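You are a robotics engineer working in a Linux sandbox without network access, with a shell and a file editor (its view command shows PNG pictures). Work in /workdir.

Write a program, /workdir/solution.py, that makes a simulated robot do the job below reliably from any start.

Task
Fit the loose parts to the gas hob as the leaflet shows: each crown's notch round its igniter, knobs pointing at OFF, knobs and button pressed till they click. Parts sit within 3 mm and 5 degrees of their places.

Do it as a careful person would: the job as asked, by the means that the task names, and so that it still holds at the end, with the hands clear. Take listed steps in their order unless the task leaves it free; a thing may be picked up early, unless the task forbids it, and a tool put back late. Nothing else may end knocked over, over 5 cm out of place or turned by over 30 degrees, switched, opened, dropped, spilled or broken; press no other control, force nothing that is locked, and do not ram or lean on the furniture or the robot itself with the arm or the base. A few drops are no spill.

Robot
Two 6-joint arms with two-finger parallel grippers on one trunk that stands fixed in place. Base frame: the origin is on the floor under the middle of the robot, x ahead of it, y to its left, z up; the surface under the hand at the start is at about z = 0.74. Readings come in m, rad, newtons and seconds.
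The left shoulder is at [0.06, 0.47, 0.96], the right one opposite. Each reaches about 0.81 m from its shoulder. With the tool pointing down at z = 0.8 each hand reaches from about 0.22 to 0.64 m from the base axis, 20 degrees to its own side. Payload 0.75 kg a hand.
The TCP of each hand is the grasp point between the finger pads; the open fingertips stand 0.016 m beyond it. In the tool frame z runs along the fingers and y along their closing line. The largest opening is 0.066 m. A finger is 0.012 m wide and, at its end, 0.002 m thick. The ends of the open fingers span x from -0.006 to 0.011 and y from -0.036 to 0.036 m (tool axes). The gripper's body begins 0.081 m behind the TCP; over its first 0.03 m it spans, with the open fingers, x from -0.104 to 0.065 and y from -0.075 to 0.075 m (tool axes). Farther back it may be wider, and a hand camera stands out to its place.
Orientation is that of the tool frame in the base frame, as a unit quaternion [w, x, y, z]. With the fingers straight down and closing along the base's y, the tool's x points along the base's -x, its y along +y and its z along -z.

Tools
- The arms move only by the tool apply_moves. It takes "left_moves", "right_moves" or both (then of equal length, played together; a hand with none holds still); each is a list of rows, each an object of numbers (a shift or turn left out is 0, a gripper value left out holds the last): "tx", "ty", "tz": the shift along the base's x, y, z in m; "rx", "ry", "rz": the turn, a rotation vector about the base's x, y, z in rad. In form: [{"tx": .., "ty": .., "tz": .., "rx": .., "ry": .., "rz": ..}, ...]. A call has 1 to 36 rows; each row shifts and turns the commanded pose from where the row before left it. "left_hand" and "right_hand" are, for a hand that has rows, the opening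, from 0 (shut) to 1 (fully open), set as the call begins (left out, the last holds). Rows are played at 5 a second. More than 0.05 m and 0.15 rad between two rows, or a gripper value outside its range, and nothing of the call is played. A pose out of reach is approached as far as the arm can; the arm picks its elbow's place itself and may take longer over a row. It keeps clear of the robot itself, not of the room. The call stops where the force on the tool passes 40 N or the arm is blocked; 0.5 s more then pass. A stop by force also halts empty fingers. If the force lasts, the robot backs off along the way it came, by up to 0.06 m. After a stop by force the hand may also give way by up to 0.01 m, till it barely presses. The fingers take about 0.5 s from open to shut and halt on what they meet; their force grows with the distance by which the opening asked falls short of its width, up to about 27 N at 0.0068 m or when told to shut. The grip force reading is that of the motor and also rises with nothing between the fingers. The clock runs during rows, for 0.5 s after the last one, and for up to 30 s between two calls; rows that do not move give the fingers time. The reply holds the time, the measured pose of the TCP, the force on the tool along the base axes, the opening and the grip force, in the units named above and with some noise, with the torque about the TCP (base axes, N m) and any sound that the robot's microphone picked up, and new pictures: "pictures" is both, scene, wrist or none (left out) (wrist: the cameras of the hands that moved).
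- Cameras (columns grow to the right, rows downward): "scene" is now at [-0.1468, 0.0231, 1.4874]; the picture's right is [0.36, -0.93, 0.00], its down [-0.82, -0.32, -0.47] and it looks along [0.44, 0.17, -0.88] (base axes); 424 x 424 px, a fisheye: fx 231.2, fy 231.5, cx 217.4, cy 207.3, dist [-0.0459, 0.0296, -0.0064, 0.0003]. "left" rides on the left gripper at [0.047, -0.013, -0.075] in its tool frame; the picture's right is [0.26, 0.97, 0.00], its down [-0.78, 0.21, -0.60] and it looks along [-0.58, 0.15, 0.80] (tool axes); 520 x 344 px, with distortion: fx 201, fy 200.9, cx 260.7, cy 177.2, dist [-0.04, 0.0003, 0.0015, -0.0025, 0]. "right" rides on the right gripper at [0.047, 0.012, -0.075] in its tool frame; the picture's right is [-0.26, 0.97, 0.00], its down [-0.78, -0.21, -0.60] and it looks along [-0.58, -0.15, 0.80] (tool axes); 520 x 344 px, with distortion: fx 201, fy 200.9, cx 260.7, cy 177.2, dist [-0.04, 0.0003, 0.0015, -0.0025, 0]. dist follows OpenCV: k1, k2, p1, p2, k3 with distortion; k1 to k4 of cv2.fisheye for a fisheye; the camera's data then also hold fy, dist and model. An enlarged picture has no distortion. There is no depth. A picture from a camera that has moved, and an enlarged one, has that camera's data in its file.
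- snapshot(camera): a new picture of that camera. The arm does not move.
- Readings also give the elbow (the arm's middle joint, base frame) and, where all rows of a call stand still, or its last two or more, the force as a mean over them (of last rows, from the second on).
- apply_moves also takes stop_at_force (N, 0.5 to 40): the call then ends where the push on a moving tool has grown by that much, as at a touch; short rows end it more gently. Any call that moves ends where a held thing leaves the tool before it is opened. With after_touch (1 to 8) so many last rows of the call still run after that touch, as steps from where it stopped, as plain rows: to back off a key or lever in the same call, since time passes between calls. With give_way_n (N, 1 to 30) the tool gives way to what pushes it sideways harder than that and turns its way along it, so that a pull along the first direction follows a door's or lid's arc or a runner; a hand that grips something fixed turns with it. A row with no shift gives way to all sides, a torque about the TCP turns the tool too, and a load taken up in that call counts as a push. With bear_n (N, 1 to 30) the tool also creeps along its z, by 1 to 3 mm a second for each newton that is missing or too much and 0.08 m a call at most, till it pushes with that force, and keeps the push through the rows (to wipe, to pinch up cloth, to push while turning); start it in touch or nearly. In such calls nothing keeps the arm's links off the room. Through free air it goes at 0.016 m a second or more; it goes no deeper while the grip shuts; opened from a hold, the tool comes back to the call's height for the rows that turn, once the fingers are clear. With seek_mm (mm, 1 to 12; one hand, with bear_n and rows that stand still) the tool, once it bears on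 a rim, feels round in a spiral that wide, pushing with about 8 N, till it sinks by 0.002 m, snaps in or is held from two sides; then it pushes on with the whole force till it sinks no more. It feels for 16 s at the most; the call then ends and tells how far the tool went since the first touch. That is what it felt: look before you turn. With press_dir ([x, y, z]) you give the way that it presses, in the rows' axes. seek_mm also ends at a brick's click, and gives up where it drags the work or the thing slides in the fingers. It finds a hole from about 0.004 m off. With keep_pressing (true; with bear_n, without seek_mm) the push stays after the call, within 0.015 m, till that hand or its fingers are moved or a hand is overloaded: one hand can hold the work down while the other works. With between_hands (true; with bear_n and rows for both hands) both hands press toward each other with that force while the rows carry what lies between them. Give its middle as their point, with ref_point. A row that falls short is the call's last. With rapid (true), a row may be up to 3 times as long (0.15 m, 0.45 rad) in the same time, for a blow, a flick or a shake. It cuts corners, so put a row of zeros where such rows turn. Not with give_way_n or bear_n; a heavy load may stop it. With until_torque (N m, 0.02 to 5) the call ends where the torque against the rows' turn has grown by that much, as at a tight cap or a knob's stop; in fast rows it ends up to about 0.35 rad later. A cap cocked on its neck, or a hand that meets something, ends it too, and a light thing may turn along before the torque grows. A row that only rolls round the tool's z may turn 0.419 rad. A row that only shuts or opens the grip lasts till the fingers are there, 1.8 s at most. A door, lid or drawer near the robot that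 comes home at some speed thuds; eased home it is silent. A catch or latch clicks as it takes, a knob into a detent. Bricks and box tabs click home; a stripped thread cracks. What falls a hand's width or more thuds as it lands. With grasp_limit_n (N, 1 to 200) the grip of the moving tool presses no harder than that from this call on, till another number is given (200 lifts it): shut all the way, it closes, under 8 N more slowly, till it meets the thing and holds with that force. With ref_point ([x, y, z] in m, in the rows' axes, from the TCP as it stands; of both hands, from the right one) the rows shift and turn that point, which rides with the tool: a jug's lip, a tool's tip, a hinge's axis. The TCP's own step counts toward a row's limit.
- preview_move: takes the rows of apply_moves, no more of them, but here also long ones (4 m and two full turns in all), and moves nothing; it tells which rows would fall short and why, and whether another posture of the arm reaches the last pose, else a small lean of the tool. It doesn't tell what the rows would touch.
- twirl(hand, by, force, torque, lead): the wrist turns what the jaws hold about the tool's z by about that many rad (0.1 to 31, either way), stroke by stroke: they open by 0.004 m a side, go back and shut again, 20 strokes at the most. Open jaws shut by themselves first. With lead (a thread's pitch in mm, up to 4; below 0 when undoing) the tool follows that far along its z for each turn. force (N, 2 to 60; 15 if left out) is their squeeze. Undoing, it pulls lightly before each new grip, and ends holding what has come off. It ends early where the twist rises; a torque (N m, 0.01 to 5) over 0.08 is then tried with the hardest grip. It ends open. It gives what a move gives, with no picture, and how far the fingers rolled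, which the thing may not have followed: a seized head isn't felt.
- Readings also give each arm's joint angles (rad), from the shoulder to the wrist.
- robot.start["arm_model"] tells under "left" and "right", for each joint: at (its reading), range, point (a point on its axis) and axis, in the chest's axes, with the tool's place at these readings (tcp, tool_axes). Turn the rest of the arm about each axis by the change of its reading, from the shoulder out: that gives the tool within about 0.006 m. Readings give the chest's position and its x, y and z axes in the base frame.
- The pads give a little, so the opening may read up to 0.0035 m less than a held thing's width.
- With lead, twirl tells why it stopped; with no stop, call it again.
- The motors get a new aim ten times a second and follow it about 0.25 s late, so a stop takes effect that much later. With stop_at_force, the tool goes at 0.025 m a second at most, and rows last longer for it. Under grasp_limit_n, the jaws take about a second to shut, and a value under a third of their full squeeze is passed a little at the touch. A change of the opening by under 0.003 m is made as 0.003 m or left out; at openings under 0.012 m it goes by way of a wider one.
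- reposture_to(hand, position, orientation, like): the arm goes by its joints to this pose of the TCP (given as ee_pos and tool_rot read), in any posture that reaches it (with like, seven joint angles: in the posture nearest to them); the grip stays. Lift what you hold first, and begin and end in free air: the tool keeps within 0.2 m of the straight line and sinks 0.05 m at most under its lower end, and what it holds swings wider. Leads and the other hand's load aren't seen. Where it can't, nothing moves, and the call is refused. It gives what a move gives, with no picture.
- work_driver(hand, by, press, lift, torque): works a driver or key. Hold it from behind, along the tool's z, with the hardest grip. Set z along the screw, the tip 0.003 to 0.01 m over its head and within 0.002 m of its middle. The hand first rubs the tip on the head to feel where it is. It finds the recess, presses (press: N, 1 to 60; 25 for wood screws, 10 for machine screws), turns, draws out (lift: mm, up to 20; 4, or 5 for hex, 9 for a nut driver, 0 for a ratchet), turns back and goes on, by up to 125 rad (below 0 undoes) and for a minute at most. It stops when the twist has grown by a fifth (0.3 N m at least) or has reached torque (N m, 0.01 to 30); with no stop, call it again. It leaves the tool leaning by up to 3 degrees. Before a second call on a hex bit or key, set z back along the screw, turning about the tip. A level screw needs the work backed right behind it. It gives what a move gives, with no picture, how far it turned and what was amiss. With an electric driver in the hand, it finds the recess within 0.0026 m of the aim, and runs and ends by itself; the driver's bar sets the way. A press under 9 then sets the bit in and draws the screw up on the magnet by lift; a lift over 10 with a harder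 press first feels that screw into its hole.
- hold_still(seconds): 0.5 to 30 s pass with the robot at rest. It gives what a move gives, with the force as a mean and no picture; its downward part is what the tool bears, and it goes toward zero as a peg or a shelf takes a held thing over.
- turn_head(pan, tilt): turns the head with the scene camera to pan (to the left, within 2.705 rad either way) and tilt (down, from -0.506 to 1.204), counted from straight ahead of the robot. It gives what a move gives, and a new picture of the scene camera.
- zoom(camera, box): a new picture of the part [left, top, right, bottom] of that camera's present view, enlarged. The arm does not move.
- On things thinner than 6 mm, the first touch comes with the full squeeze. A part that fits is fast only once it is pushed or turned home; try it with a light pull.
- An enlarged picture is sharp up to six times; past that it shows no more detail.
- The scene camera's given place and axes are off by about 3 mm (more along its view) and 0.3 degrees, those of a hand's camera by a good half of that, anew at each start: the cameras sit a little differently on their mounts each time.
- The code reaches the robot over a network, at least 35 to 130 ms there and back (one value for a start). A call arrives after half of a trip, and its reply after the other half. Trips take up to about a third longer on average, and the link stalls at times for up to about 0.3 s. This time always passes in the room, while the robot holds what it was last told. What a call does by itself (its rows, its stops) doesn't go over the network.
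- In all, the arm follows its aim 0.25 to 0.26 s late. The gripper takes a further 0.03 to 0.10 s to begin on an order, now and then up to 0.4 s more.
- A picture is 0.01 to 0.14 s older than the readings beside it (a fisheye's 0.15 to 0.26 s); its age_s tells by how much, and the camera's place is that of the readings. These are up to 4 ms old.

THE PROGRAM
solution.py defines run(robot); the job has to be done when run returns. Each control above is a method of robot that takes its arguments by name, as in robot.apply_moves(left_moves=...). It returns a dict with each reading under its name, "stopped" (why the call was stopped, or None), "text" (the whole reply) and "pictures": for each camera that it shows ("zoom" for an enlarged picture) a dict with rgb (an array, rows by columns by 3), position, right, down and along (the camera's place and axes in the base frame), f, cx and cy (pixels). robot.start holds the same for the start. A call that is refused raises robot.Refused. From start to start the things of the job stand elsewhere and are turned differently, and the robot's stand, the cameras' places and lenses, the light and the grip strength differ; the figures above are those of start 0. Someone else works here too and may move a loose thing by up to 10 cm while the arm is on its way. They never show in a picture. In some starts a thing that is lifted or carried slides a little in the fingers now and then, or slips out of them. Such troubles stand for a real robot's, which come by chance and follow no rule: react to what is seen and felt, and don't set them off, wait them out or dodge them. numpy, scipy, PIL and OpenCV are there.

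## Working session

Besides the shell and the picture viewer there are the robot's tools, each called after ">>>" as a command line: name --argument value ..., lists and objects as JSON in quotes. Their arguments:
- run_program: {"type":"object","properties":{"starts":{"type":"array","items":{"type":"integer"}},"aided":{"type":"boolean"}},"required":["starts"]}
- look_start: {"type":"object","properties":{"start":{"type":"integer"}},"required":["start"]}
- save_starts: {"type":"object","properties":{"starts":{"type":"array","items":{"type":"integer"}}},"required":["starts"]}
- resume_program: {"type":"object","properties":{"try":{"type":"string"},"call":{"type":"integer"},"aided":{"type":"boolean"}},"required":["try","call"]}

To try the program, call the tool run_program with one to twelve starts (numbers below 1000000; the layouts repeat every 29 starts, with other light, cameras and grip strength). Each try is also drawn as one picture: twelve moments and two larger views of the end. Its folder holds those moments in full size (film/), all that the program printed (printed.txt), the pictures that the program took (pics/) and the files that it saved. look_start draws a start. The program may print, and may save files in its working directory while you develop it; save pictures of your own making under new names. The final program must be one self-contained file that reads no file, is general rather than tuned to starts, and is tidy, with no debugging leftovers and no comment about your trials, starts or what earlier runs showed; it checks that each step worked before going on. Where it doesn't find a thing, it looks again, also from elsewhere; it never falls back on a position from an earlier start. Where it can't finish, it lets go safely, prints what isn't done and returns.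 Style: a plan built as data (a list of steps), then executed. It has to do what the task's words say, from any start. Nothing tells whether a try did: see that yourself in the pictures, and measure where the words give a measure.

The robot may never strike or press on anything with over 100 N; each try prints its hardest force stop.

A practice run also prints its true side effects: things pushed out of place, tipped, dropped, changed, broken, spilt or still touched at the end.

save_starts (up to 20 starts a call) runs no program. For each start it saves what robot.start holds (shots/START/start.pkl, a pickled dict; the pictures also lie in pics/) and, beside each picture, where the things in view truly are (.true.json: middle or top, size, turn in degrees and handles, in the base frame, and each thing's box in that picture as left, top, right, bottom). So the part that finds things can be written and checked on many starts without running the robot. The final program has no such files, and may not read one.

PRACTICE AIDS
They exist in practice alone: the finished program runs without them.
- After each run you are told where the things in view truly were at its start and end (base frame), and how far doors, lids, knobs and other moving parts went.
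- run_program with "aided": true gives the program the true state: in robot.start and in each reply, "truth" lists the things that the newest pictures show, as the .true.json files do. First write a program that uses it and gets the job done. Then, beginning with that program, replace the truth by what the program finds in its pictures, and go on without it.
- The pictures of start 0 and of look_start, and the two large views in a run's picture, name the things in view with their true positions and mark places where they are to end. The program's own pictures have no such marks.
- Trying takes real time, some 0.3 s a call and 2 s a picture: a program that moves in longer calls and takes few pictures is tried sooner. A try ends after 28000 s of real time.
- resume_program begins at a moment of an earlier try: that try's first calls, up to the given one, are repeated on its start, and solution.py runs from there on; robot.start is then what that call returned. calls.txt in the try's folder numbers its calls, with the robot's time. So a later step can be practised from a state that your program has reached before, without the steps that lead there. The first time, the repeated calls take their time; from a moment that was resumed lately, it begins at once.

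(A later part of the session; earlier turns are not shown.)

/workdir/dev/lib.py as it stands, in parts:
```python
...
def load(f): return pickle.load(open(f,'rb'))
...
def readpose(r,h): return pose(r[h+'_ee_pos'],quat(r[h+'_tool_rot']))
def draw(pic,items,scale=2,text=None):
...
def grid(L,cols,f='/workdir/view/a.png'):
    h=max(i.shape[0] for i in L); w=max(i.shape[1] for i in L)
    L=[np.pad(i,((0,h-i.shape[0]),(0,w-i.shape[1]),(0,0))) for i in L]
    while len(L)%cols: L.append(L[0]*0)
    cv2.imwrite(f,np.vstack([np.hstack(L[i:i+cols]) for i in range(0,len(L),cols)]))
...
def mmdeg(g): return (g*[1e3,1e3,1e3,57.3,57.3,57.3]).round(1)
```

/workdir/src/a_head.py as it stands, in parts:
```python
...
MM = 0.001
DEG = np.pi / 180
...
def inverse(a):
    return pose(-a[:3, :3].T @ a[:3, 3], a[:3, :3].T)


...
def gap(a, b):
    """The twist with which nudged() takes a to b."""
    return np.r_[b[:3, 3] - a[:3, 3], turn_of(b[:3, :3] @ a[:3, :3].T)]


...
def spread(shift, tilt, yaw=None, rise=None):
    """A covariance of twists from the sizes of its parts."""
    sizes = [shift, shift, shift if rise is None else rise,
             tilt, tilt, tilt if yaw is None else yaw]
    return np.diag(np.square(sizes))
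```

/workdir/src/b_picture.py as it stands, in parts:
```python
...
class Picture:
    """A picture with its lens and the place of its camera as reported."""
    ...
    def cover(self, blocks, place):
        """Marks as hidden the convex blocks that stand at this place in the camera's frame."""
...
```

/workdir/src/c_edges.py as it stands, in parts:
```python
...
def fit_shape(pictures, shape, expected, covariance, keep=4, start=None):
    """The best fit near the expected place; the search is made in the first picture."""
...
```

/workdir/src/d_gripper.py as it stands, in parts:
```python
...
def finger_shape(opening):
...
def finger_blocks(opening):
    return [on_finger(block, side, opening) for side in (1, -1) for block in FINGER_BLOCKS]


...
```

View /workdir/view/b.png

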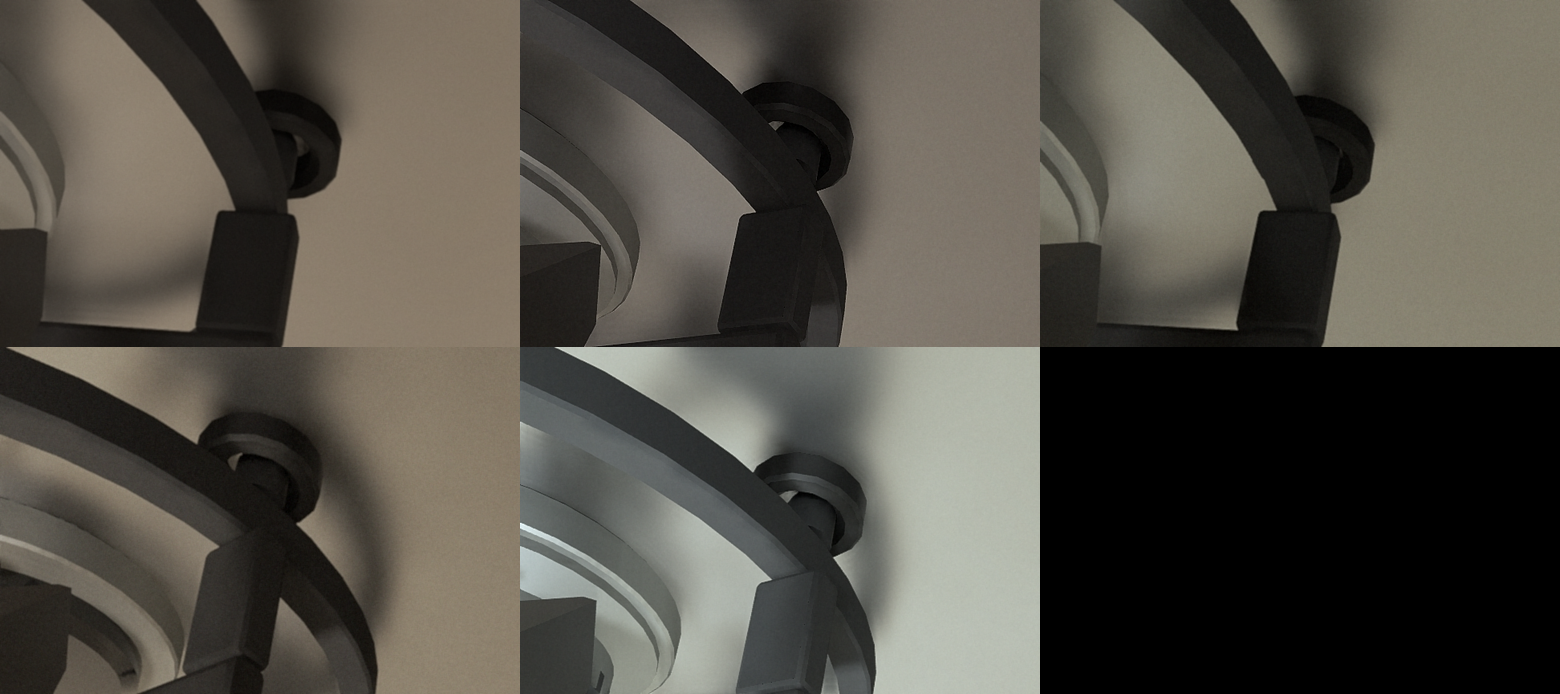

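View /workdir/view/a.png

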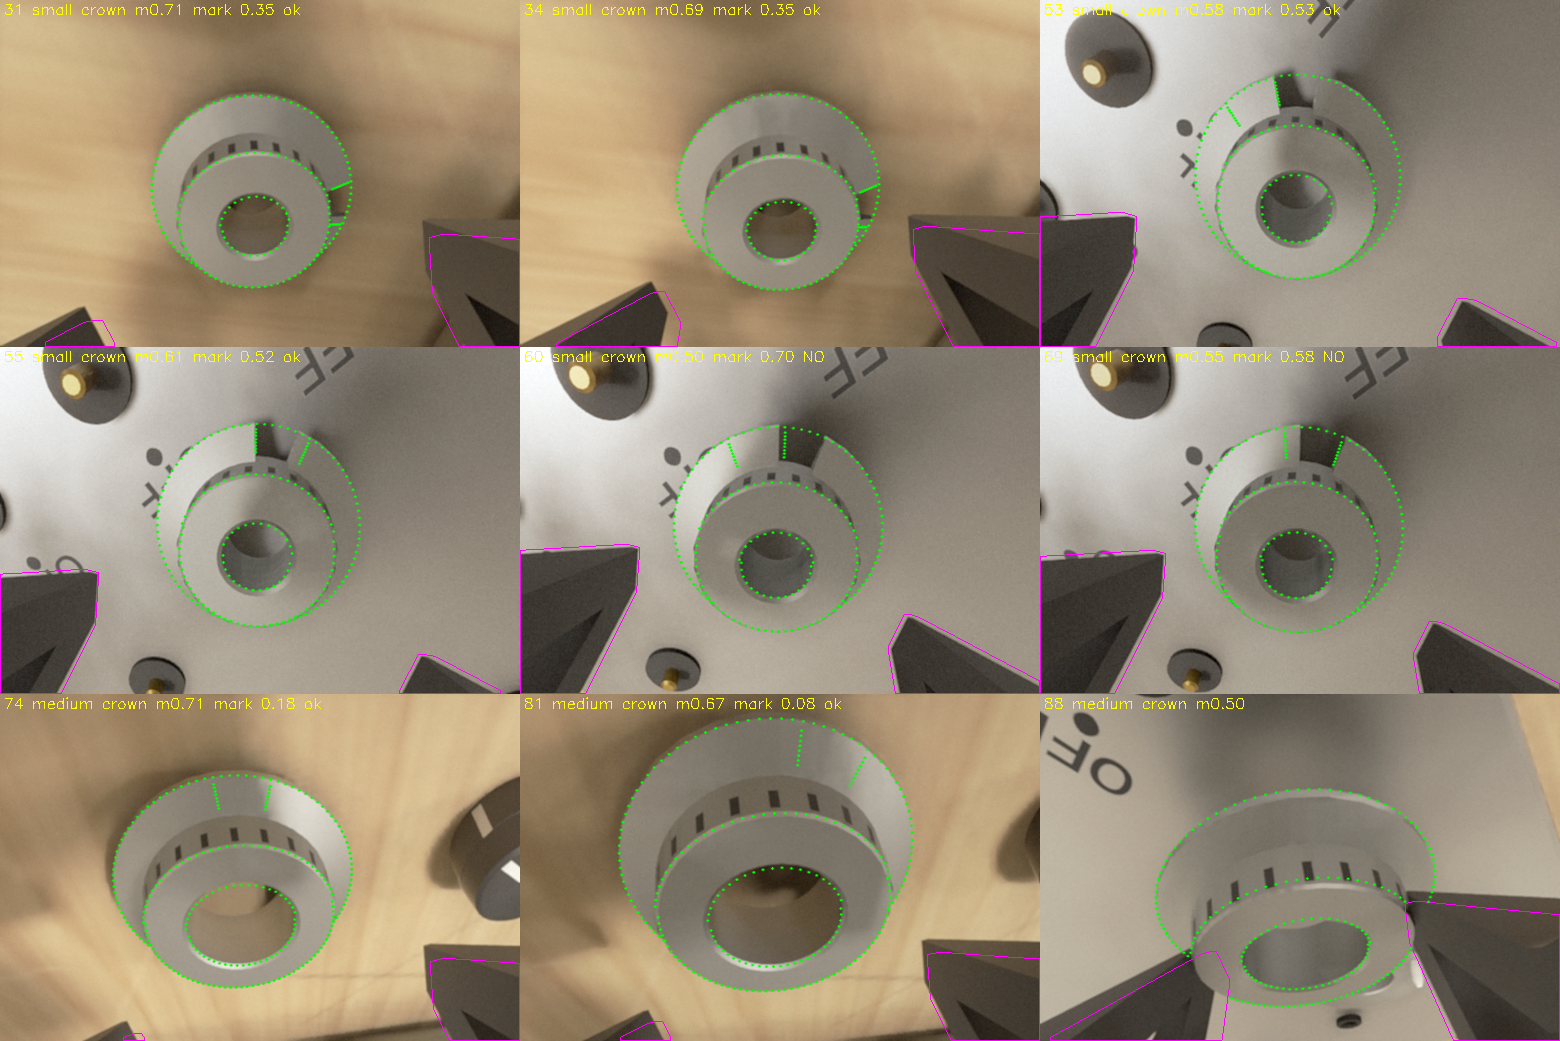

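```bash
cd /workdir; cat > dev/t18.py <<'E'
exec(open('/workdir/dev/lib.py').read())
L=[]
for s in range(29):
    d=load(f'shots/{s}/start.pkl')
    out=[]
    for h in('left','right'):
        P=Picture(d['pictures'][h]); e=inverse(P.camera)@readpose(d,h)
        f=fit_shape([P],finger_shape(d[h+'_grip_width']),e,spread(1.5*MM,.15*DEG))
        out.append('%s m%.2f'%(mmdeg(gap(inverse(e),inverse(f.place))),f.matched))
        if s in(4,13):
            P.cover(finger_blocks(d[h+'_grip_width']),f.place)
            L.append(draw(P,[(finger_shape(d[h+'_grip_width']),f.place,(0,255,0))],3)[400:,:][:, 150:1400])
    print(s,*out)
grid([cv2.resize(i,None,fx=.7,fy=.7) for i in L],2)
E
python3 dev/t18.py
```

```text
0 [-0.2  0.3 -1.2 -0.   0.   0. ] m0.96 [-0.8 -1.9  0.1  0.  -0.  -0.1] m0.97
1 [ 0.3  1.3  1.   0.1 -0.  -0.1] m0.97 [-2.3 -0.4 -1.6 -0.  -0.  -0. ] m0.94
2 [-0.  -0.5  2.7 -0.   0.   0. ] m0.94 [-1.1  2.4  1.5 -0.  -0.   0. ] m0.95
3 [-1.8 -0.1  2.1 -0.   0.   0. ] m0.94 [ 1.2  0.8 -0.6 -0.   0.   0. ] m0.95
4 [ 1.4  0.9  1.4 -0.   0.   0. ] m0.94 [-0.3  0.7 -0.2 -0.   0.   0. ] m0.28
5 [-1.4 -0.8 -0.5 -0.  -0.   0. ] m0.59 [ 2.   2.1 -1.3 -0.  -0.   0. ] m0.97
6 [ 0.8 -0.1 -1.6  0.   0.  -0. ] m0.98 [ 2.4 -3.1 -0.1  0.   0.  -0. ] m0.90
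7 [ 0.5 -0.5  3.  -0.   0.   0. ] m0.98 [-2.7  2.  -0.  -0.   0.  -0. ] m0.96
8 [-1.1 -0.3  0.6  0.   0.  -0. ] m0.54 [-2.9 -1.  -2.2 -0.  -0.   0. ] m0.95
9 [-1.3 -2.6  0.9  0.   0.  -0. ] m0.96 [ 1.1  1.1 -0.9 -0.  -0.   0.1] m0.94
10 [ 1.6  0.1 -0.6 -0.1 -0.   0.1] m0.95 [ 3.4 -0.1 -1.5  0.  -0.  -0. ] m0.97
11 [-1.9  0.7  2.3  0.   0.  -0. ] m0.97 [-0.6 -0.7 -2.1 -0.  -0.  -0. ] m0.98
12 [-0.5 -0.9  1.1  0.   0.  -0.1] m0.67 [ 0.7 -1.1 -2.3 -0.  -0.  -0. ] m0.96
13 [ 1.9  0.1 -2.3  0.  -0.  -0. ] m0.94 [-0.5  2.8  0.   0.  -0.  -0.1] m0.95
14 [ 0.  -2.2  0.9 -0.   0.   0.1] m0.98 [2.6 1.  1.4 0.  0.  0. ] m0.49
15 [ 1.  -1.   0.9 -0.1  0.   0.1] m0.96 [-0.2  0.6  1.2 -0.   0.  -0. ] m0.87
16 [-0.5  1.3 -0.6  0.  -0.  -0. ] m0.50 [-3.3 -0.9  1.7  0.  -0.  -0. ] m0.95
17 [-1.9 -0.8 -0.5  0.   0.  -0. ] m0.96 [ 0.6 -0.7  0.9 -0.1  0.   0.1] m0.94
18 [ 1.   1.2  0.7 -0.   0.  -0. ] m0.97 [ 2.1  0.5  0.3  0.   0.  -0.1] m0.99
19 [-2.1  2.2  1.6 -0.   0.  -0. ] m0.91 [-1.7 -0.2 -2.1 -0.  -0.   0. ] m0.96
20 [ 0.8 -0.7  2.8  0.   0.  -0. ] m0.98 [ 0.3 -2.  -0.6 -0.   0.  -0. ] m0.95
21 [-1.2 -1.1  0.2  0.   0.  -0. ] m0.97 [ 1.3  0.7 -1.6  0.  -0.  -0.1] m0.96
22 [ 3.7 -1.  -0.1 -0.  -0.   0. ] m0.98 [ 1.3  0.5  0.3 -0.1  0.   0. ] m0.86
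23 [-0.3 -0.6  0.1  0.   0.  -0.1] m0.98 [ 2.9 -0.5 -1.9  0.  -0.   0. ] m0.94
24 [ 0.7 -0.3  0.4  0.   0.  -0. ] m0.96 [-0.  -0.7  2.5 -0.   0.   0. ] m0.96
25 [ 0.3  0.6 -0.5  0.  -0.  -0. ] m0.99 [ 0.3  1.5 -0.9 -0.  -0.   0. ] m0.98
26 [ 0.8 -0.8  0.1 -0.   0.   0. ] m0.98 [ 2.3  2.5  1.3  0.  -0.  -0.1] m0.97
27 [ 0.4 -0.8  1.3  0.1  0.  -0.1] m0.96 [-0.8 -0.2  0.2 -0.   0.   0. ] m0.53
28 [-2.2  0.5 -0.3 -0.  -0.   0. ] m0.64 [-0.6 -3.4  0.5 -0.  -0.   0. ] m0.95
```

View /workdir/view/a.png

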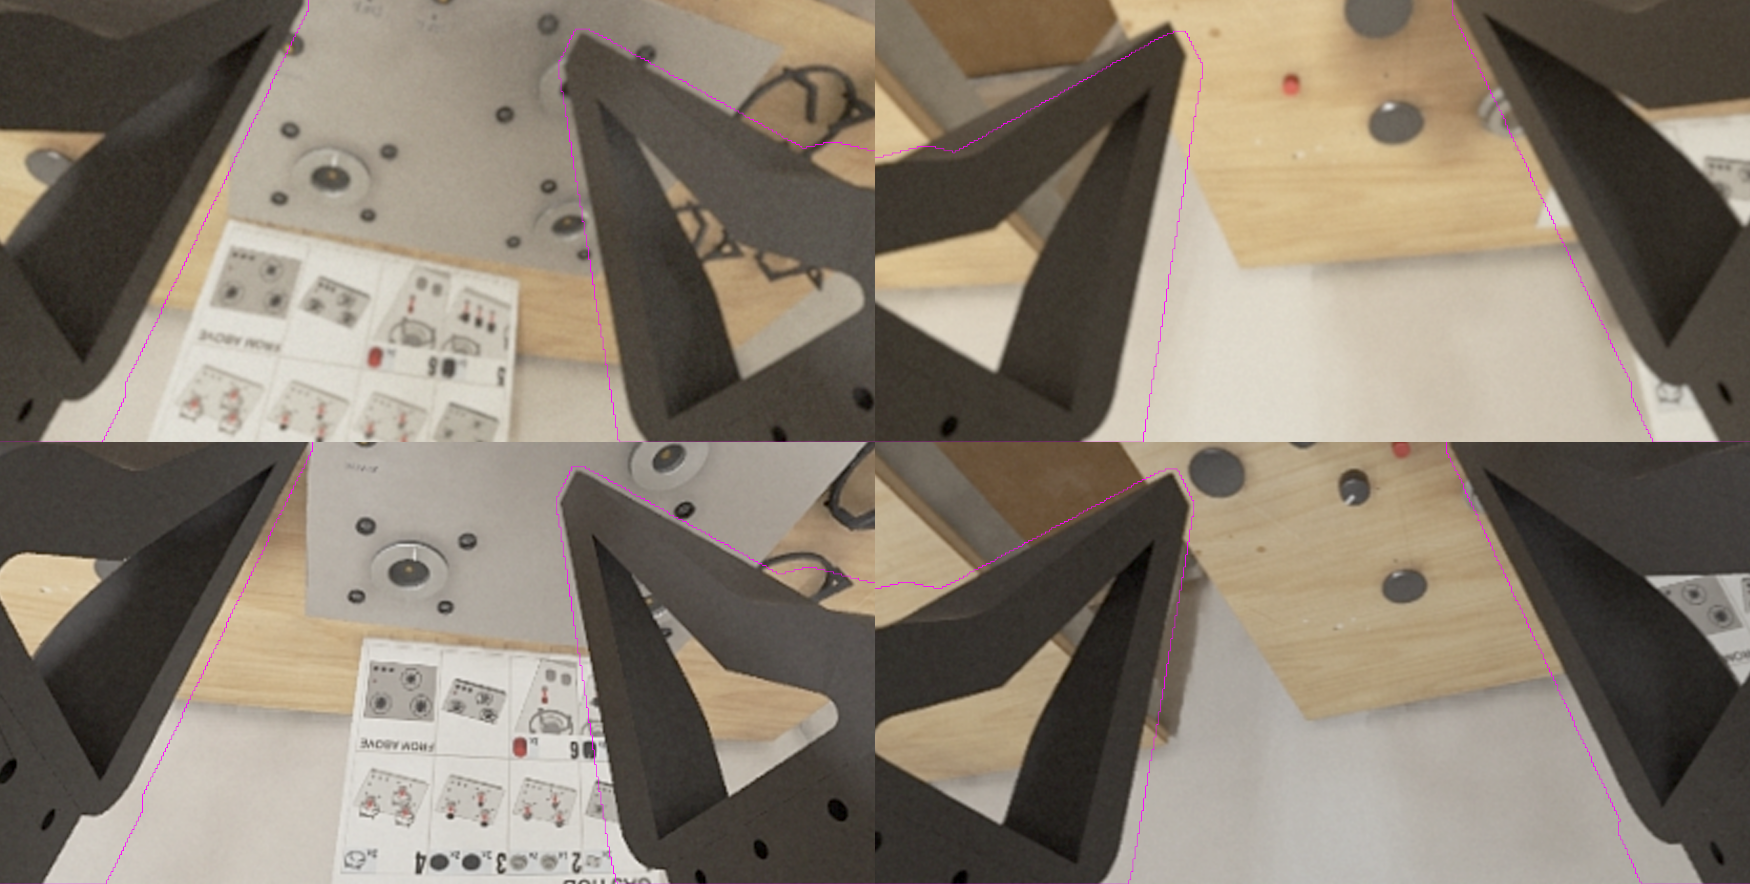

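```bash
cd /workdir; cat > dev/t18.py <<'E'
exec(open('/workdir/dev/lib.py').read())
L=[]
for s,h in [(4,'right'),(5,'left'),(8,'left'),(12,'left'),(14,'right'),(16,'left'),(27,'right'),(28,'left'),(15,'right'),(22,'right'),(6,'right'),(0,'left')]:
    d=load(f'shots/{s}/start.pkl')
    P=Picture(d['pictures'][h]); e=inverse(P.camera)@readpose(d,h)
    out=[]
    for c in (spread(1.5*MM,.15*DEG),spread(2.5*MM,.15*DEG),spread(2.5*MM,.5*DEG)):
        f=fit_shape([P],finger_shape(d[h+'_grip_width']),e,c,keep=8)
        out.append('%s m%.2f'%(mmdeg(gap(inverse(e),inverse(f.place))),f.matched))
    print(s,h,d[h+'_grip_width'],*out)
E
python3 dev/t18.py
```

```text
4 right 0.0659 [-0.3  0.7 -0.2 -0.   0.   0. ] m0.28 [-4.3  2.2 -0.2 -0.   0.  -0. ] m0.93 [-4.3  1.9 -0.3 -0.1  0.  -0.1] m0.94
5 left 0.066 [-1.4 -0.8 -0.5 -0.  -0.   0. ] m0.59 [-2.7 -1.4  2.6 -0.   0.   0. ] m0.93 [-2.7 -1.4  2.6 -0.1  0.   0. ] m0.93
8 left 0.066 [-1.1 -0.3  0.7  0.   0.  -0. ] m0.54 [-2.5  1.5  4.5 -0.   0.   0.1] m0.96 [-2.6  1.5  4.5 -0.1  0.1  0.1] m0.97
12 left 0.066 [-0.5 -0.9  1.1  0.   0.  -0.1] m0.67 [-1.2  0.1  3.4 -0.   0.   0.1] m0.97 [-1.3  0.2  3.2 -0.   0.1  0.1] m0.98
14 right 0.066 [2.6 1.  1.3 0.  0.  0. ] m0.50 [ 3.9  2.3 -1.5  0.   0.   0. ] m0.97 [ 3.8  2.4 -1.6  0.   0.1  0. ] m0.97
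16 left 0.066 [-0.5  1.3 -0.6  0.  -0.  -0. ] m0.50 [-2.2  3.1  3.3  0.  -0.  -0.1] m0.98 [-2.3  2.8  3.4 -0.1  0.  -0.1] m0.99
27 right 0.0659 [-0.8 -0.2  0.2 -0.   0.   0. ] m0.53 [-1.6 -0.1 -4.4 -0.  -0.  -0. ] m0.99 [-1.6 -0.2 -4.4 -0.  -0.  -0. ] m0.99
28 left 0.066 [-2.2  0.5 -0.3 -0.  -0.   0. ] m0.64 [-3.2  0.   2.2 -0.   0.   0. ] m0.99 [-3.2 -0.   2.1 -0.1  0.1  0. ] m0.99
15 right 0.0659 [-0.2  0.6  1.2 -0.   0.  -0. ] m0.87 [-0.3  0.7  1.8 -0.   0.   0. ] m0.92 [-0.2  0.4  1.7 -0.2 -0.1 -0.1] m0.93
22 right 0.0659 [ 1.3  0.5  0.3 -0.1  0.   0. ] m0.86 [ 1.3  0.5  0.4 -0.1  0.   0.1] m0.87 [ 1.2  0.7  0.6 -0.2  0.1  0.3] m0.98
6 right 0.0659 [ 2.5 -3.1 -0.1  0.   0.  -0. ] m0.90 [ 2.5 -3.2 -0.2 -0.   0.  -0. ] m0.90 [ 2.4 -3.4 -0.5 -0.   0.1 -0.2] m0.93
0 left 0.0659 [-0.2  0.3 -1.2 -0.   0.   0. ] m0.96 [-0.2  0.3 -1.3 -0.   0.   0. ] m0.96 [-0.2  0.4 -1.4  0.   0.   0. ] m0.96
```

```bash
cd /workdir; awk '$1>=394 && $1<=412' runs/016_start11/log.txt | cut -c1-190; sed -n '405,409p' runs/016_start11/calls.txt | cut -c1-300; ls runs/016_start11/film | head -20; awk '$1>=425 && $1<=436' runs/016_start11/log.txt | cut -c1-190
```

```text
 395    fit 395 pan support m0.58 n242 [-1.0 -1.6 3.0 -0.2 -0.0 -0.7] 
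 395    fit 394 hob m0.86 n66 [-0.1 -0.1 0.1 0.0 -0.0 0.0] 
 395   CHECK rear left pan support True [-0.8 -1.5 2.8 -0.2 0.0 -0.7]
 395  END rear left pan support True 637s
 395  STEP rear right pan support
 395   LEG left pan support from [242.3 452.3 -43.0 0.0 0.0 -23.4] to [-61.2 -344.0 -43.0 -0.0 -0.0 -90.0] relay cost 113.1 tilt 40 q [-0.37  1.16  0.68 -0.64  0.89  1.13]
 396    cross left [0.646 0.776 0.845] miss [-0.4 0.9 -3.2 0.2 0.2 -0.5]
 397    fit 397 pan support m0.74 n328 [2.2 -1.6 -0.3 -0.1 -0.0 -0.2] mark 0.86 ok
 400    settle True [0.1 -0.8 -2.0 -0.2 0.2 -0.0] F [ 2.  1. -6.] n 3
 401    fit 401 pan support m0.75 n277 [-0.3 0.4 -0.0 -0.1 0.0 0.2] mark 0.86 ok
 402    settle True [-0.2 0.1 1.4 0.3 -0.2 -0.2] F [7. 2. 2.] n 1
 403    steer [-0.3 0.1 3.3] dz -6.4 F [2. 1. 4.]
 404    steer [0.8 0.2 1.5] dz -16.8 F [3. 1. 4.]
 405    steer [0.4 0.5 -0.1] dz -1.5 F [4. 2. 3.]
 406    grip 0.0 -> 5.7 [-1.2 -0.5 -2.7 0.1 0.6 0.2]
 407    line  [-4.2 -1.8 -21.8 -0.8 1.5 -0.2] F [ 32.  12. -16.] n 1
 408    STOPPED apply_moves stopped in row 4 (left hand): the force on the tool passed its limit at 40 N (the readings are from after the stop); the commanded pose is now the measured one
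 408    TROUBLE the left arm was stopped: stopped in row 4 (left hand): the force on the tool passed its limit at 40 N (the readings are from after the stop); the commanded pose is now the m
 409   line  [-0.1 -0.0 -0.2 -0.0 -0.0 -0.0] F [ 5.  2. -3.] n 1
 410   grip 66.0 -> 65.7 [0.0 1.6 1.7 0.5 0.2 0.0]
 411   line  [0.9 0.3 -4.4 -0.1 0.2 0.2] F [ 1.  1. -7.] n 1
 411   LEG left pan support from [244.1 451.4 -43.0 0.0 0.0 -23.4] to [-61.2 -344.0 -43.0 -0.0 -0.0 -90.0] relay cost 117.3 tilt 40 q [-0.37  1.17  0.66 -0.63  0.9   1.12]
 412     TEXT left hand out of reach, approached as far as the arm can: row 4 (row 4: the arm is stretched; short by 0.01 m and 0.0 rad)
 412    cross left [0.648 0.775 0.845] miss [8.2 28.7 95.9 -0.5 1.9 0.0]
405 546.1 s apply_moves
406 547.5 s apply_moves
407 548.5 s apply_moves
408 549.8 s apply_moves
409 550.8 s apply_moves
00_0s.png
01_34s.png
02_75s.png
03_113s.png
04_160s.png
05_224s.png
06_310s.png
07_433s.png
08_592s.png
09_700s.png
10_819s.png
11_920s.png
 425    steer [-0.9 -0.7 1.1] dz -14.3 F [3. 0. 4.]
 426    grip 0.0 -> 5.7 [0.0 -0.1 -0.4 -0.1 0.1 -0.0]
 427    line  [-3.9 -1.2 -15.4 -0.6 1.3 0.2] F [  2.   1. -11.] n 1
 428    STOPPED apply_moves stopped in row 5 (left hand): the force on the tool passed its limit at 40 N (the readings are from after the stop); the commanded pose is now the measured one
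 428    TROUBLE the left arm was stopped: stopped in row 5 (left hand): the force on the tool passed its limit at 40 N (the readings are from after the stop); the commanded pose is now the m
 429   line  [-0.5 -0.1 -1.3 0.0 0.0 -0.2] F [ 7.  3. -1.] n 1
 430   grip 66.0 -> 65.7 [0.6 1.3 1.0 0.5 -0.0 -0.3]
 431   line  [-0.7 0.5 -5.3 0.1 0.3 0.1] F [-0.  0. -6.] n 1
 431   LEG left pan support from [232.4 445.0 -43.0 0.0 0.0 -23.4] to [-61.2 -344.0 -43.0 -0.0 -0.0 -90.0] relay cost 77.0 tilt 32 q [-0.4   1.16  0.61 -0.45  1.    0.97]
 432    cross left [0.639 0.775 0.85 ] miss [2.0 -0.6 6.6 0.1 -0.1 0.0]
 433    fit 433 pan support m0.08 n20 [-8.4 -2.1 -0.2 0.1 0.1 5.0] mark 0.28 NO
 434    cross left [0.616 0.823 0.897] miss [-0.3 0.3 -1.4 -0.9 3.3 1.3]
 435     fit 435 pan support m0.80 n362 [-0.3 -0.4 0.4 0.5 -0.2 -23.7] mark 0.74 ok
 435    TROUBLE the pan support isn't where it was
 435   LEG left pan support from [215.0 436.1 -43.0 0.0 0.0 -23.7] to [-81.2 -344.0 -43.0 -0.0 -0.0 -90.0] relay cost 22.5 tilt 24 q [-0.43  1.14  0.62 -0.31  1.09  0.86]
 436    cross left [0.624 0.773 0.853] miss [-0.5 -2.7 -2.4 -3.1 2.6 -0.3]
```

```bash
cd /workdir; awk '$1>=60 && $1<=100' runs/016_start6/log.txt | cut -c1-170;  grep -E "part |hob \[" runs/016_start6/log.txt
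```

```text
  60   line  [0.0 0.0 0.0 0.0 0.0 0.0] F [ 4. -1.  6.] n 1
  61   grip 56.0 -> 55.6 [-1.2 -0.3 -1.1 -0.0 0.1 -0.0]
  62   line  [-4.5 0.2 -4.3 -0.0 1.0 -0.2] F [-0. -0. -8.] n 1
  63    cross left [0.308 0.458 0.886] miss [0.9 -0.2 0.3 0.2 -0.0 0.2]
  65    fit 65 small crown m0.34 n64 [0.8 -1.2 0.5 -0.7 1.8 0.1] 
  65    fit 64 hob m0.81 n230 [-0.2 0.0 -0.0 -0.0 -0.0 -0.0] 
  65   CHECK front crown True [0.9 -1.2 0.4 -0.7 1.8 0.1]
  65  END front crown True 110s
  65  STEP rear left crown
  65   LEG left medium crown from [-91.5 -333.9 -43.0 -0.0 -0.0 -91.9] to [88.0 145.0 2.5 -0.0 -0.0 -180.0] final cost 0.2 tilt -0 q [1.02 0.67 1.58 0.03 0.89 1.87]
  66    cross left [0.307 0.066 0.834] miss [-0.7 2.3 -2.2 1.5 -0.6 -0.8]
  67    fit 67 medium crown m0.87 n214 [0.2 0.6 -0.5 -0.2 0.1 -1.5] mark 0.88 ok
  68    settle True [0.9 0.0 -2.6 0.8 0.3 0.4] F [ 2. -2.  4.] n 1
  69    fit 69 medium crown m0.07 n15 [-0.2 1.6 0.0 0.0 0.0 46.0] mark 0.21 NO
  70    cross left [0.318 0.066 0.903] miss [-0.1 0.8 -9.3 1.2 1.5 0.1]
  71     fit 71 medium crown m0.87 n214 [-0.1 -0.1 0.3 -0.2 0.0 -92.4] mark 0.61 ok
  71    TROUBLE the medium crown isn't where it was
  71   LEG left medium crown from [-67.3 -275.8 -43.0 -0.0 -0.0 -92.4] to [88.0 145.0 2.5 -0.0 -0.0 -180.0] final cost 0.2 tilt -0 q [0.91 0.57 1.76 0.03 0.8  2.53]
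  72    cross left [0.328 0.125 0.834] miss [1.0 1.6 -6.9 1.3 1.0 -0.2]
  73    fit 73 medium crown m0.90 n223 [-1.2 0.7 -0.4 -0.2 0.2 -0.0] mark 0.86 ok
  75    settle True [-0.7 -0.2 -0.2 0.1 -0.2 0.2] F [ 2. -1.  5.] n 2
  76    fit 76 medium crown m0.85 n193 [-0.2 0.1 -0.9 -0.1 0.1 0.1] mark 0.88 ok
  77    settle True [0.9 0.7 -0.3 0.0 -0.2 0.1] F [ 2. -3.  4.] n 1
  78    steer [-0.3 0.5 0.2] dz -4.7 F [ 1. -1.  4.]
  79    steer [-0.0 1.2 -1.3] dz -12.7 F [-1.  1.  4.]
  80    steer [0.3 0.4 -1.6] dz 1.3 F [ 4. -6. -6.]
  81    steer [0.2 0.5 -1.5] dz 1.6 F [ 5. -6. -7.]
  82    grip 0.0 -> 54.9 [-0.7 0.1 0.1 -0.2 0.2 0.2]
  83    line  [-0.8 1.1 -2.4 0.3 0.2 0.1] F [ 1. -1. -8.] n 1
  84   cross left [0.488 0.543 0.853] miss [0.0 -4.6 6.5 -1.2 2.3 0.4]
  85   fit 85 medium crown m0.14 n25 [-0.5 0.1 -0.1 -0.0 -0.2 -0.3] 
  85   fit 85 medium crown m0.24 n43 [-2.5 -0.0 -1.9 0.1 -0.6 -7.2] 
  85   TROUBLE the medium crown doesn't lie in the hand as it should
  86   line  [0.3 -0.0 0.4 0.0 -0.1 0.0] F [-3. -1. -3.] n 1
  87   grip 66.0 -> 65.9 [0.2 0.8 0.3 0.2 0.0 -0.0]
  88   line  [1.7 0.3 -3.9 -0.1 0.1 -0.2] F [ 1.  0. -7.] n 1
  88   LEG left medium crown from [-68.4 -274.9 -43.0 -0.0 -0.0 -92.3] to [88.0 145.0 2.5 -0.0 -0.0 -180.0] final cost 0.2 tilt -0 q [0.91 0.57 1.76 0.03 0.79 2.53]
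  89    cross left [0.327 0.126 0.834] miss [4.0 2.8 4.2 2.9 0.9 -0.9]
  90    fit 90 medium crown m0.09 n20 [-0.0 10.0 0.5 0.1 0.1 -16.0] mark 0.20 NO
  91    cross left [0.341 0.124 0.903] miss [-2.4 0.6 -10.4 1.2 1.1 0.6]
  93    cross left [0.356 0.144 0.899] miss [0.7 2.2 -9.1 1.2 0.7 -0.3]
  95    cross left [0.312 0.09  0.899] miss [-2.3 2.2 3.5 2.1 2.0 0.6]
  96    TROUBLE the medium crown isn't where it was
  96   LEG left medium crown from [274.1 -265.7 -43.0 -0.0 -0.0 -135.2] to [88.0 145.0 2.5 -0.0 -0.0 -180.0] final cost 20.1 tilt 40 q [ 0.6   1.14  0.8  -0.58  0.69  1.0
  97    cross left [0.635 0.132 0.823] miss [-0.6 0.4 -11.1 2.2 0.8 1.1]
  98    fit 98 medium crown m0.72 n145 [3.4 0.1 -0.4 -0.1 0.0 -0.6] mark 0.72 ok
  25  hob [0.3954 0.3977 0.783 ] 0.02 leaflet [0.664 0.189 0.699] [array([ 0.011,  0.003, -0.001, -0.032,  0.011, -0.084,  0.007, -0.003, -0.003]), array([-0.013,  0.002,  0.005, -0.001,  0.017,  0.053,  0.   , -0.001, -0.001])]
  25  part medium crown [-91.5 -333.9 -43.0 -0.0 -0.0 -91.9] True
  25  part small crown [40.3 -328.1 -43.0 0.0 0.0 118.9] True
  25  part knob [-127.7 -408.1 -43.0 0.0 0.0 -0.1] True
  25  part medium cap [18.2 -453.6 -43.0 0.0 0.0 0.0] True
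  25  part small cap [-157.0 -499.3 -43.0 0.0 0.0 0.0] True
  25  part knob [171.0 -384.6 -43.0 -0.0 -0.0 -141.9] True
  25  part medium crown [274.1 -265.7 -43.0 -0.0 -0.0 -135.2] True
  25  part knob [16.8 -596.4 -43.0 0.0 0.0 120.0] True
  25  part spark button [-140.7 -560.5 -43.0 0.0 0.0 -0.0] True
  25  part medium cap [192.5 -527.0 -43.0 0.0 0.0 -0.0] True
  25  part pan support [-104.0 335.3 -43.0 0.0 0.0 41.3] True
  25  part pan support [-47.6 504.0 -43.0 0.0 0.0 39.1] True
  25  part pan support [142.4 357.4 -43.0 0.0 0.0 37.8] True
```

```bash
cd /workdir; python3 dev/vf.py x1 c3 016_start6 85:0 85:1 65:0 98 016_start11 397 401 016_start2 243 245 247 && echo ok; awk '$1>=238 && $1<=248' runs/016_start2/log.txt | cut -c1-170; grep -E "part |hob \[" runs/016_start11/log.txt runs/016_start2/log.txt | cut -d: -f2 | cut -c1-90; python3 - <<'E'
import json
for s in (11,):
    for t in json.load(open(f'/workdir/shots/{s}/pics/000_scene.true.json')) if False else []: print(t)
E
ls shots/11 shots/11/pics
```

```text
 238   line  [0.1 0.4 -1.0 0.2 0.2 0.1] F [-1.  1. -8.] n 1
 239    cross left [0.53  0.537 0.891] miss [1.1 0.5 0.6 0.1 0.1 0.0]
 241    fit 241 medium cap m0.85 n105 [0.0 0.8 -1.5 -0.3 -0.3 -0.0] 
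 241    fit 240 hob m0.79 n155 [-0.1 -0.0 0.3 -0.0 0.0 -0.0] 
 241   CHECK rear left cap True [0.1 0.9 -1.8 -0.4 -0.2 60.0]
 241  END rear left cap True 289s
 241  STEP rear right cap
 241   LEG right medium cap from [237.4 -507.6 -43.0 0.0 0.0 0.0] to [-159.0 -334.7 -43.0 0.0 0.0 90.0] relay cost 5.1 tilt 47 q [ 0.55  1.17  0.84 -0.06  0.34 -0.03]
 242    cross left [0.27 0.47 1.08] miss [6.0 -0.4 14.3 1.6 -0.8 -0.3]
 243    cross right [ 0.642 -0.134  0.808] miss [-4.3 -0.9 -11.3 -0.6 1.2 -0.1]
 244    fit 244 medium cap m0.50 n55 [9.4 -1.1 1.5 0.2 -0.1 0.0] mark 0.00 NO
 246    cross right [ 0.625 -0.148  0.897] miss [0.1 1.3 -13.0 -1.8 2.7 0.4]
 247     fit 247 medium cap m0.80 n98 [-0.7 -0.7 1.7 -0.0 -0.0 0.0] mark 0.00 ok
 247    TROUBLE the medium cap isn't where it was
 247  END rear right cap False 306s
 247  STEP front pan support
 247   LEG left pan support from [-97.0 370.0 -43.0 0.0 0.0 38.3] to [-88.0 60.0 0.0 0.0 0.0 -45.2] final cost 0.3 tilt -0 q [-0.8   0.57  1.67  0.01  0.92 -0.11]
 248    cross right [ 0.27 -0.47  1.08] miss [4.6 1.7 3.5 0.5 1.0 -0.2]
  35  hob [0.4405 0.4042 0.783 ] 0.20 leaflet [0.665 0.195 0.725] [array([-0.002,  0.002, 
  35  part medium crown [-134.5 -366.1 -43.0 0.0 0.0 120.5] True
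  35  part small crown [-20.9 -374.8 -43.0 0.0 0.0 151.8] True
  35  part knob [-161.3 -459.0 -43.0 0.0 0.0 -32.4] True
  35  part small cap [26.2 -466.0 -43.0 0.0 0.0 0.0] True
  35  part medium crown [171.2 -299.2 -43.0 0.0 0.0 82.0] False
  35  part spark button [104.3 -353.0 -43.0 0.0 0.0 -0.0] True
  35  part spark button [89.8 -354.2 -43.0 0.0 0.0 0.0] True
  35  part medium cap [125.4 -489.6 -43.0 0.0 0.0 0.0] True
  35  part knob [-156.9 -581.4 -43.0 -0.0 -0.0 -164.2] True
  35  part medium cap [-56.4 -599.3 -43.0 0.0 0.0 -0.0] True
  35  part knob [123.6 -604.0 -43.0 -0.0 -0.0 -146.0] True
  35  part pan support [-84.1 379.1 -43.0 0.0 0.0 24.9] True
  35  part pan support [-67.2 589.1 -43.0 0.0 0.0 39.9] True
  35  part pan support [242.3 452.3 -43.0 0.0 0.0 -23.4] True
  27  hob [0.4408 0.3942 0.783 ] -0.18 leaflet [0.666 0.149 0.675] [array([ 0.01 , -0.001,
  27  part medium crown [-133.6 -347.3 -43.0 0.0 0.0 119.8] True
  27  part small crown [-36.0 -368.5 -43.0 0.0 0.0 178.2] True
  27  part knob [-56.0 -471.2 -43.0 0.0 0.0 81.9] True
  27  part medium crown [72.1 -327.5 -43.0 0.0 0.0 -38.0] False
  27  part medium cap [97.3 -477.1 -43.0 0.0 0.0 0.0] True
  27  part knob [-163.6 -518.6 -43.0 -0.0 -0.0 -97.9] True
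  27  part knob [-18.5 -630.9 -43.0 0.0 0.0 -79.8] True
  27  part spark button [-151.3 -610.5 -43.0 0.0 0.0 0.0] True
  27  part small cap [-20.3 -563.5 -43.0 0.0 0.0 0.0] True
  27  part medium cap [237.4 -507.6 -43.0 0.0 0.0 0.0] True
  27  part pan support [-97.0 370.0 -43.0 0.0 0.0 38.3] True
  27  part pan support [133.8 348.0 -43.0 0.0 0.0 -25.4] True
  27  part pan support [-19.2 544.7 -43.0 0.0 0.0 43.8] True
shots/11:
pics
start.pkl

shots/11/pics:
000_left.json
000_left.png
000_left.true.json
000_right.json
000_right.png
000_right.true.json
000_scene.json
000_scene.png
000_scene.true.jsonTraceback (most recent call last):
  File "/workdir/dev/vf.py", line 34, in <module>
    L.append(cv2.resize(cv2.imread(files_of(run)[int(n)]),None,fx=scale,fy=scale)); continue
                                   ~~~~~~~~~~~~~^^^^^^^^
KeyError: 243
```

View /workdir/view/a.png

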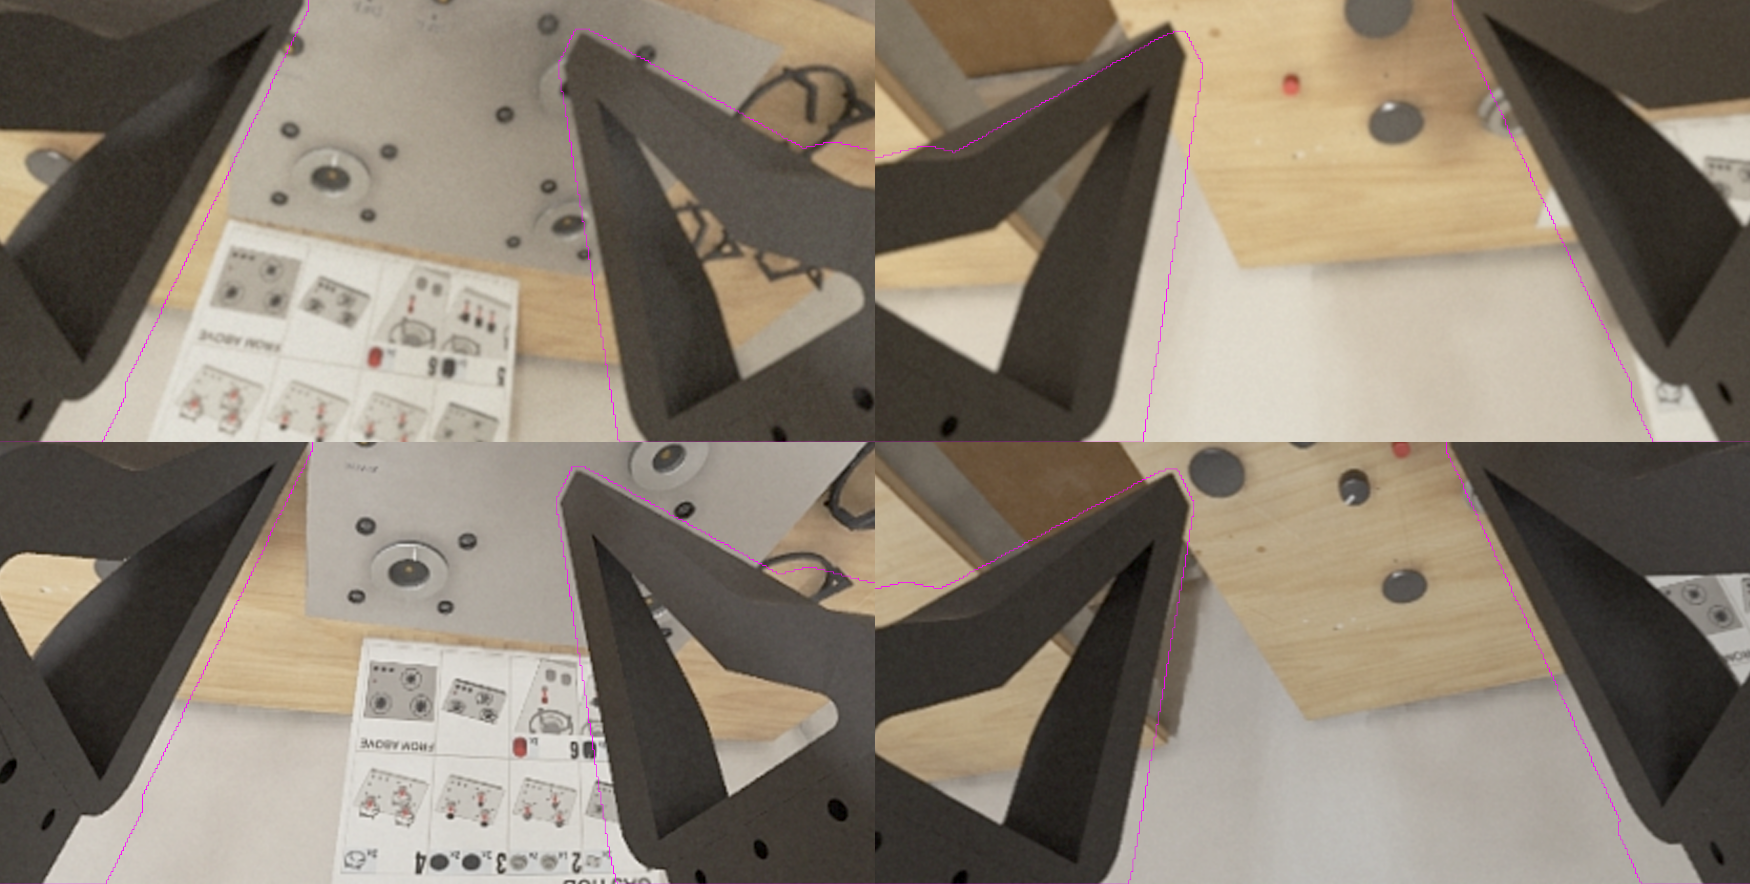

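```bash
cd /workdir; rm view/a.png; python3 dev/vf.py x1 c3 016_start6 85:0 85:1 65:0 98 016_start11 397 401 016_start2 244 247 016_start6 76 && echo ok
```

```text
ok
```

View /workdir/view/a.png

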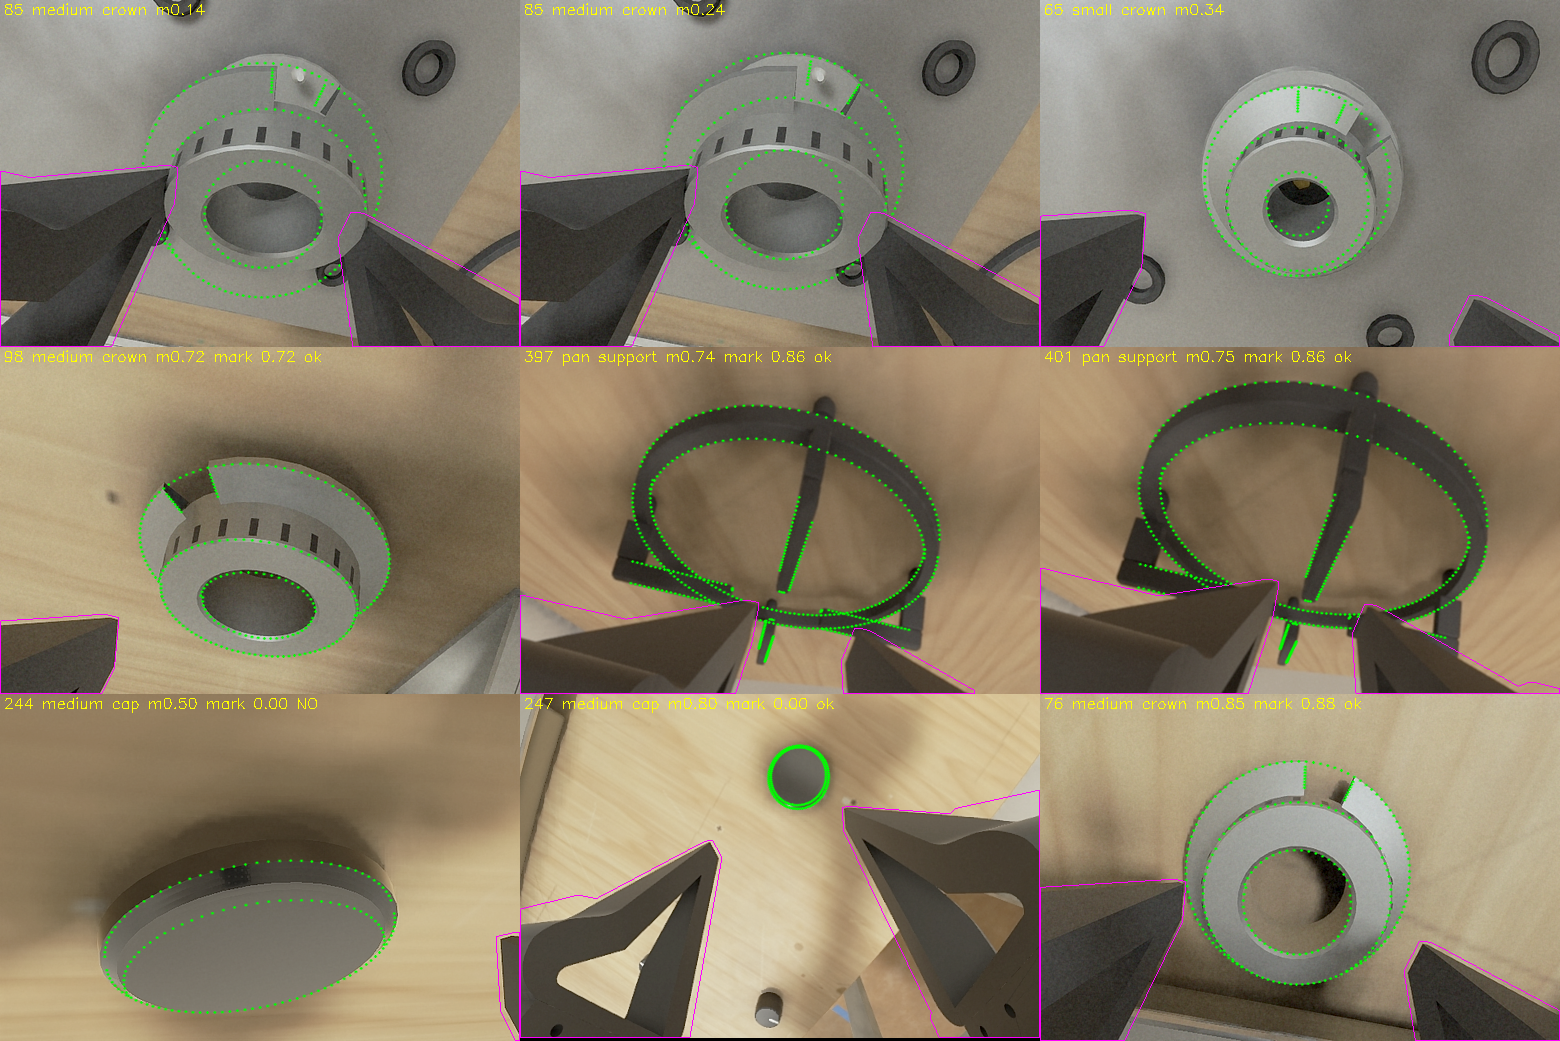

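```bash
cd /workdir; python3 - <<'E'
import json,numpy as np
for s in range(29):
    T=json.load(open(f'/workdir/shots/{s}/pics/000_scene.true.json'))
    if s==0: print(json.dumps(T)[:1500])
    T=T if isinstance(T,list) else T['things'] if 'things' in T else T
    for t in T:
        if 'leaf' in t.get('name','') : print(s,{k:v for k,v in t.items() if k not in('name','box')})
E
```

```text
{"time_s": 0.0, "things": [{"name": "medium burner crown", "centre": [0.565, -0.045, 0.751], "size": [0.073, 0.073, 0.023], "yaw": -83.0, "tilt": 0, "foot_top_z": [0.74, 0.763], "box": [282, 150, 299, 165]}, {"name": "medium burner cap", "centre": [0.379, -0.324, 0.746], "size": [0.062, 0.062, 0.012], "yaw": -61.0, "tilt": 0, "foot_top_z": [0.74, 0.752], "box": [338, 207, 351, 222]}, {"name": "pan support", "centre": [0.342, 0.635, 0.763], "size": [0.143, 0.143, 0.046], "yaw": -93.0, "tilt": 0, "foot_top_z": [0.74, 0.786], "box": [112, 135, 147, 166]}, {"name": "medium burner crown", "centre": [0.296, -0.009, 0.751], "size": [0.073, 0.073, 0.023], "yaw": -101.0, "tilt": 0, "foot_top_z": [0.74, 0.763], "box": [258, 197, 278, 215]}, {"name": "medium burner cap", "centre": [0.594, -0.14, 0.746], "size": [0.062, 0.062, 0.012], "yaw": -74.0, "tilt": 0, "foot_top_z": [0.74, 0.752], "box": [305, 154, 318, 167]}, {"name": "pan support", "centre": [0.513, 0.645, 0.763], "size": [0.143, 0.143, 0.046], "yaw": -98.0, "tilt": 0, "foot_top_z": [0.74, 0.786], "box": [131, 112, 164, 140]}, {"name": "small burner crown", "centre": [0.455, -0.009, 0.751], "size": [0.059, 0.059, 0.023], "yaw": -142.0, "tilt": 0, "foot_top_z": [0.74, 0.763], "box": [270, 167, 285, 180]}, {"name": "small burner cap", "centre": [0.358, -0.126, 0.746], "size": [0.048, 0.048, 0.012], "yaw": -170.0, "tilt": 0, "foot_top_z":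 [0.74, 0.752], "box": [294, 197, 307, 209]}, {"name": "pan support", "centre": [0.456, 0.842, 
3 {'centre': [0.765, 0.283, 0.873], 'size': [0.42, 0.193, 0.265], 'yaw': -89.0, 'tilt': 0, 'foot_top_z': [0.74, 1.005]}
11 {'centre': [0.771, 0.429, 0.873], 'size': [0.42, 0.193, 0.265], 'yaw': -89.0, 'tilt': 0, 'foot_top_z': [0.74, 1.005]}
16 {'centre': [0.778, 0.236, 0.873], 'size': [0.42, 0.193, 0.265], 'yaw': -92.0, 'tilt': 0, 'foot_top_z': [0.74, 1.005]}
25 {'centre': [0.775, 0.274, 0.873], 'size': [0.42, 0.193, 0.265], 'yaw': -82.0, 'tilt': 0, 'foot_top_z': [0.74, 1.005]}
```

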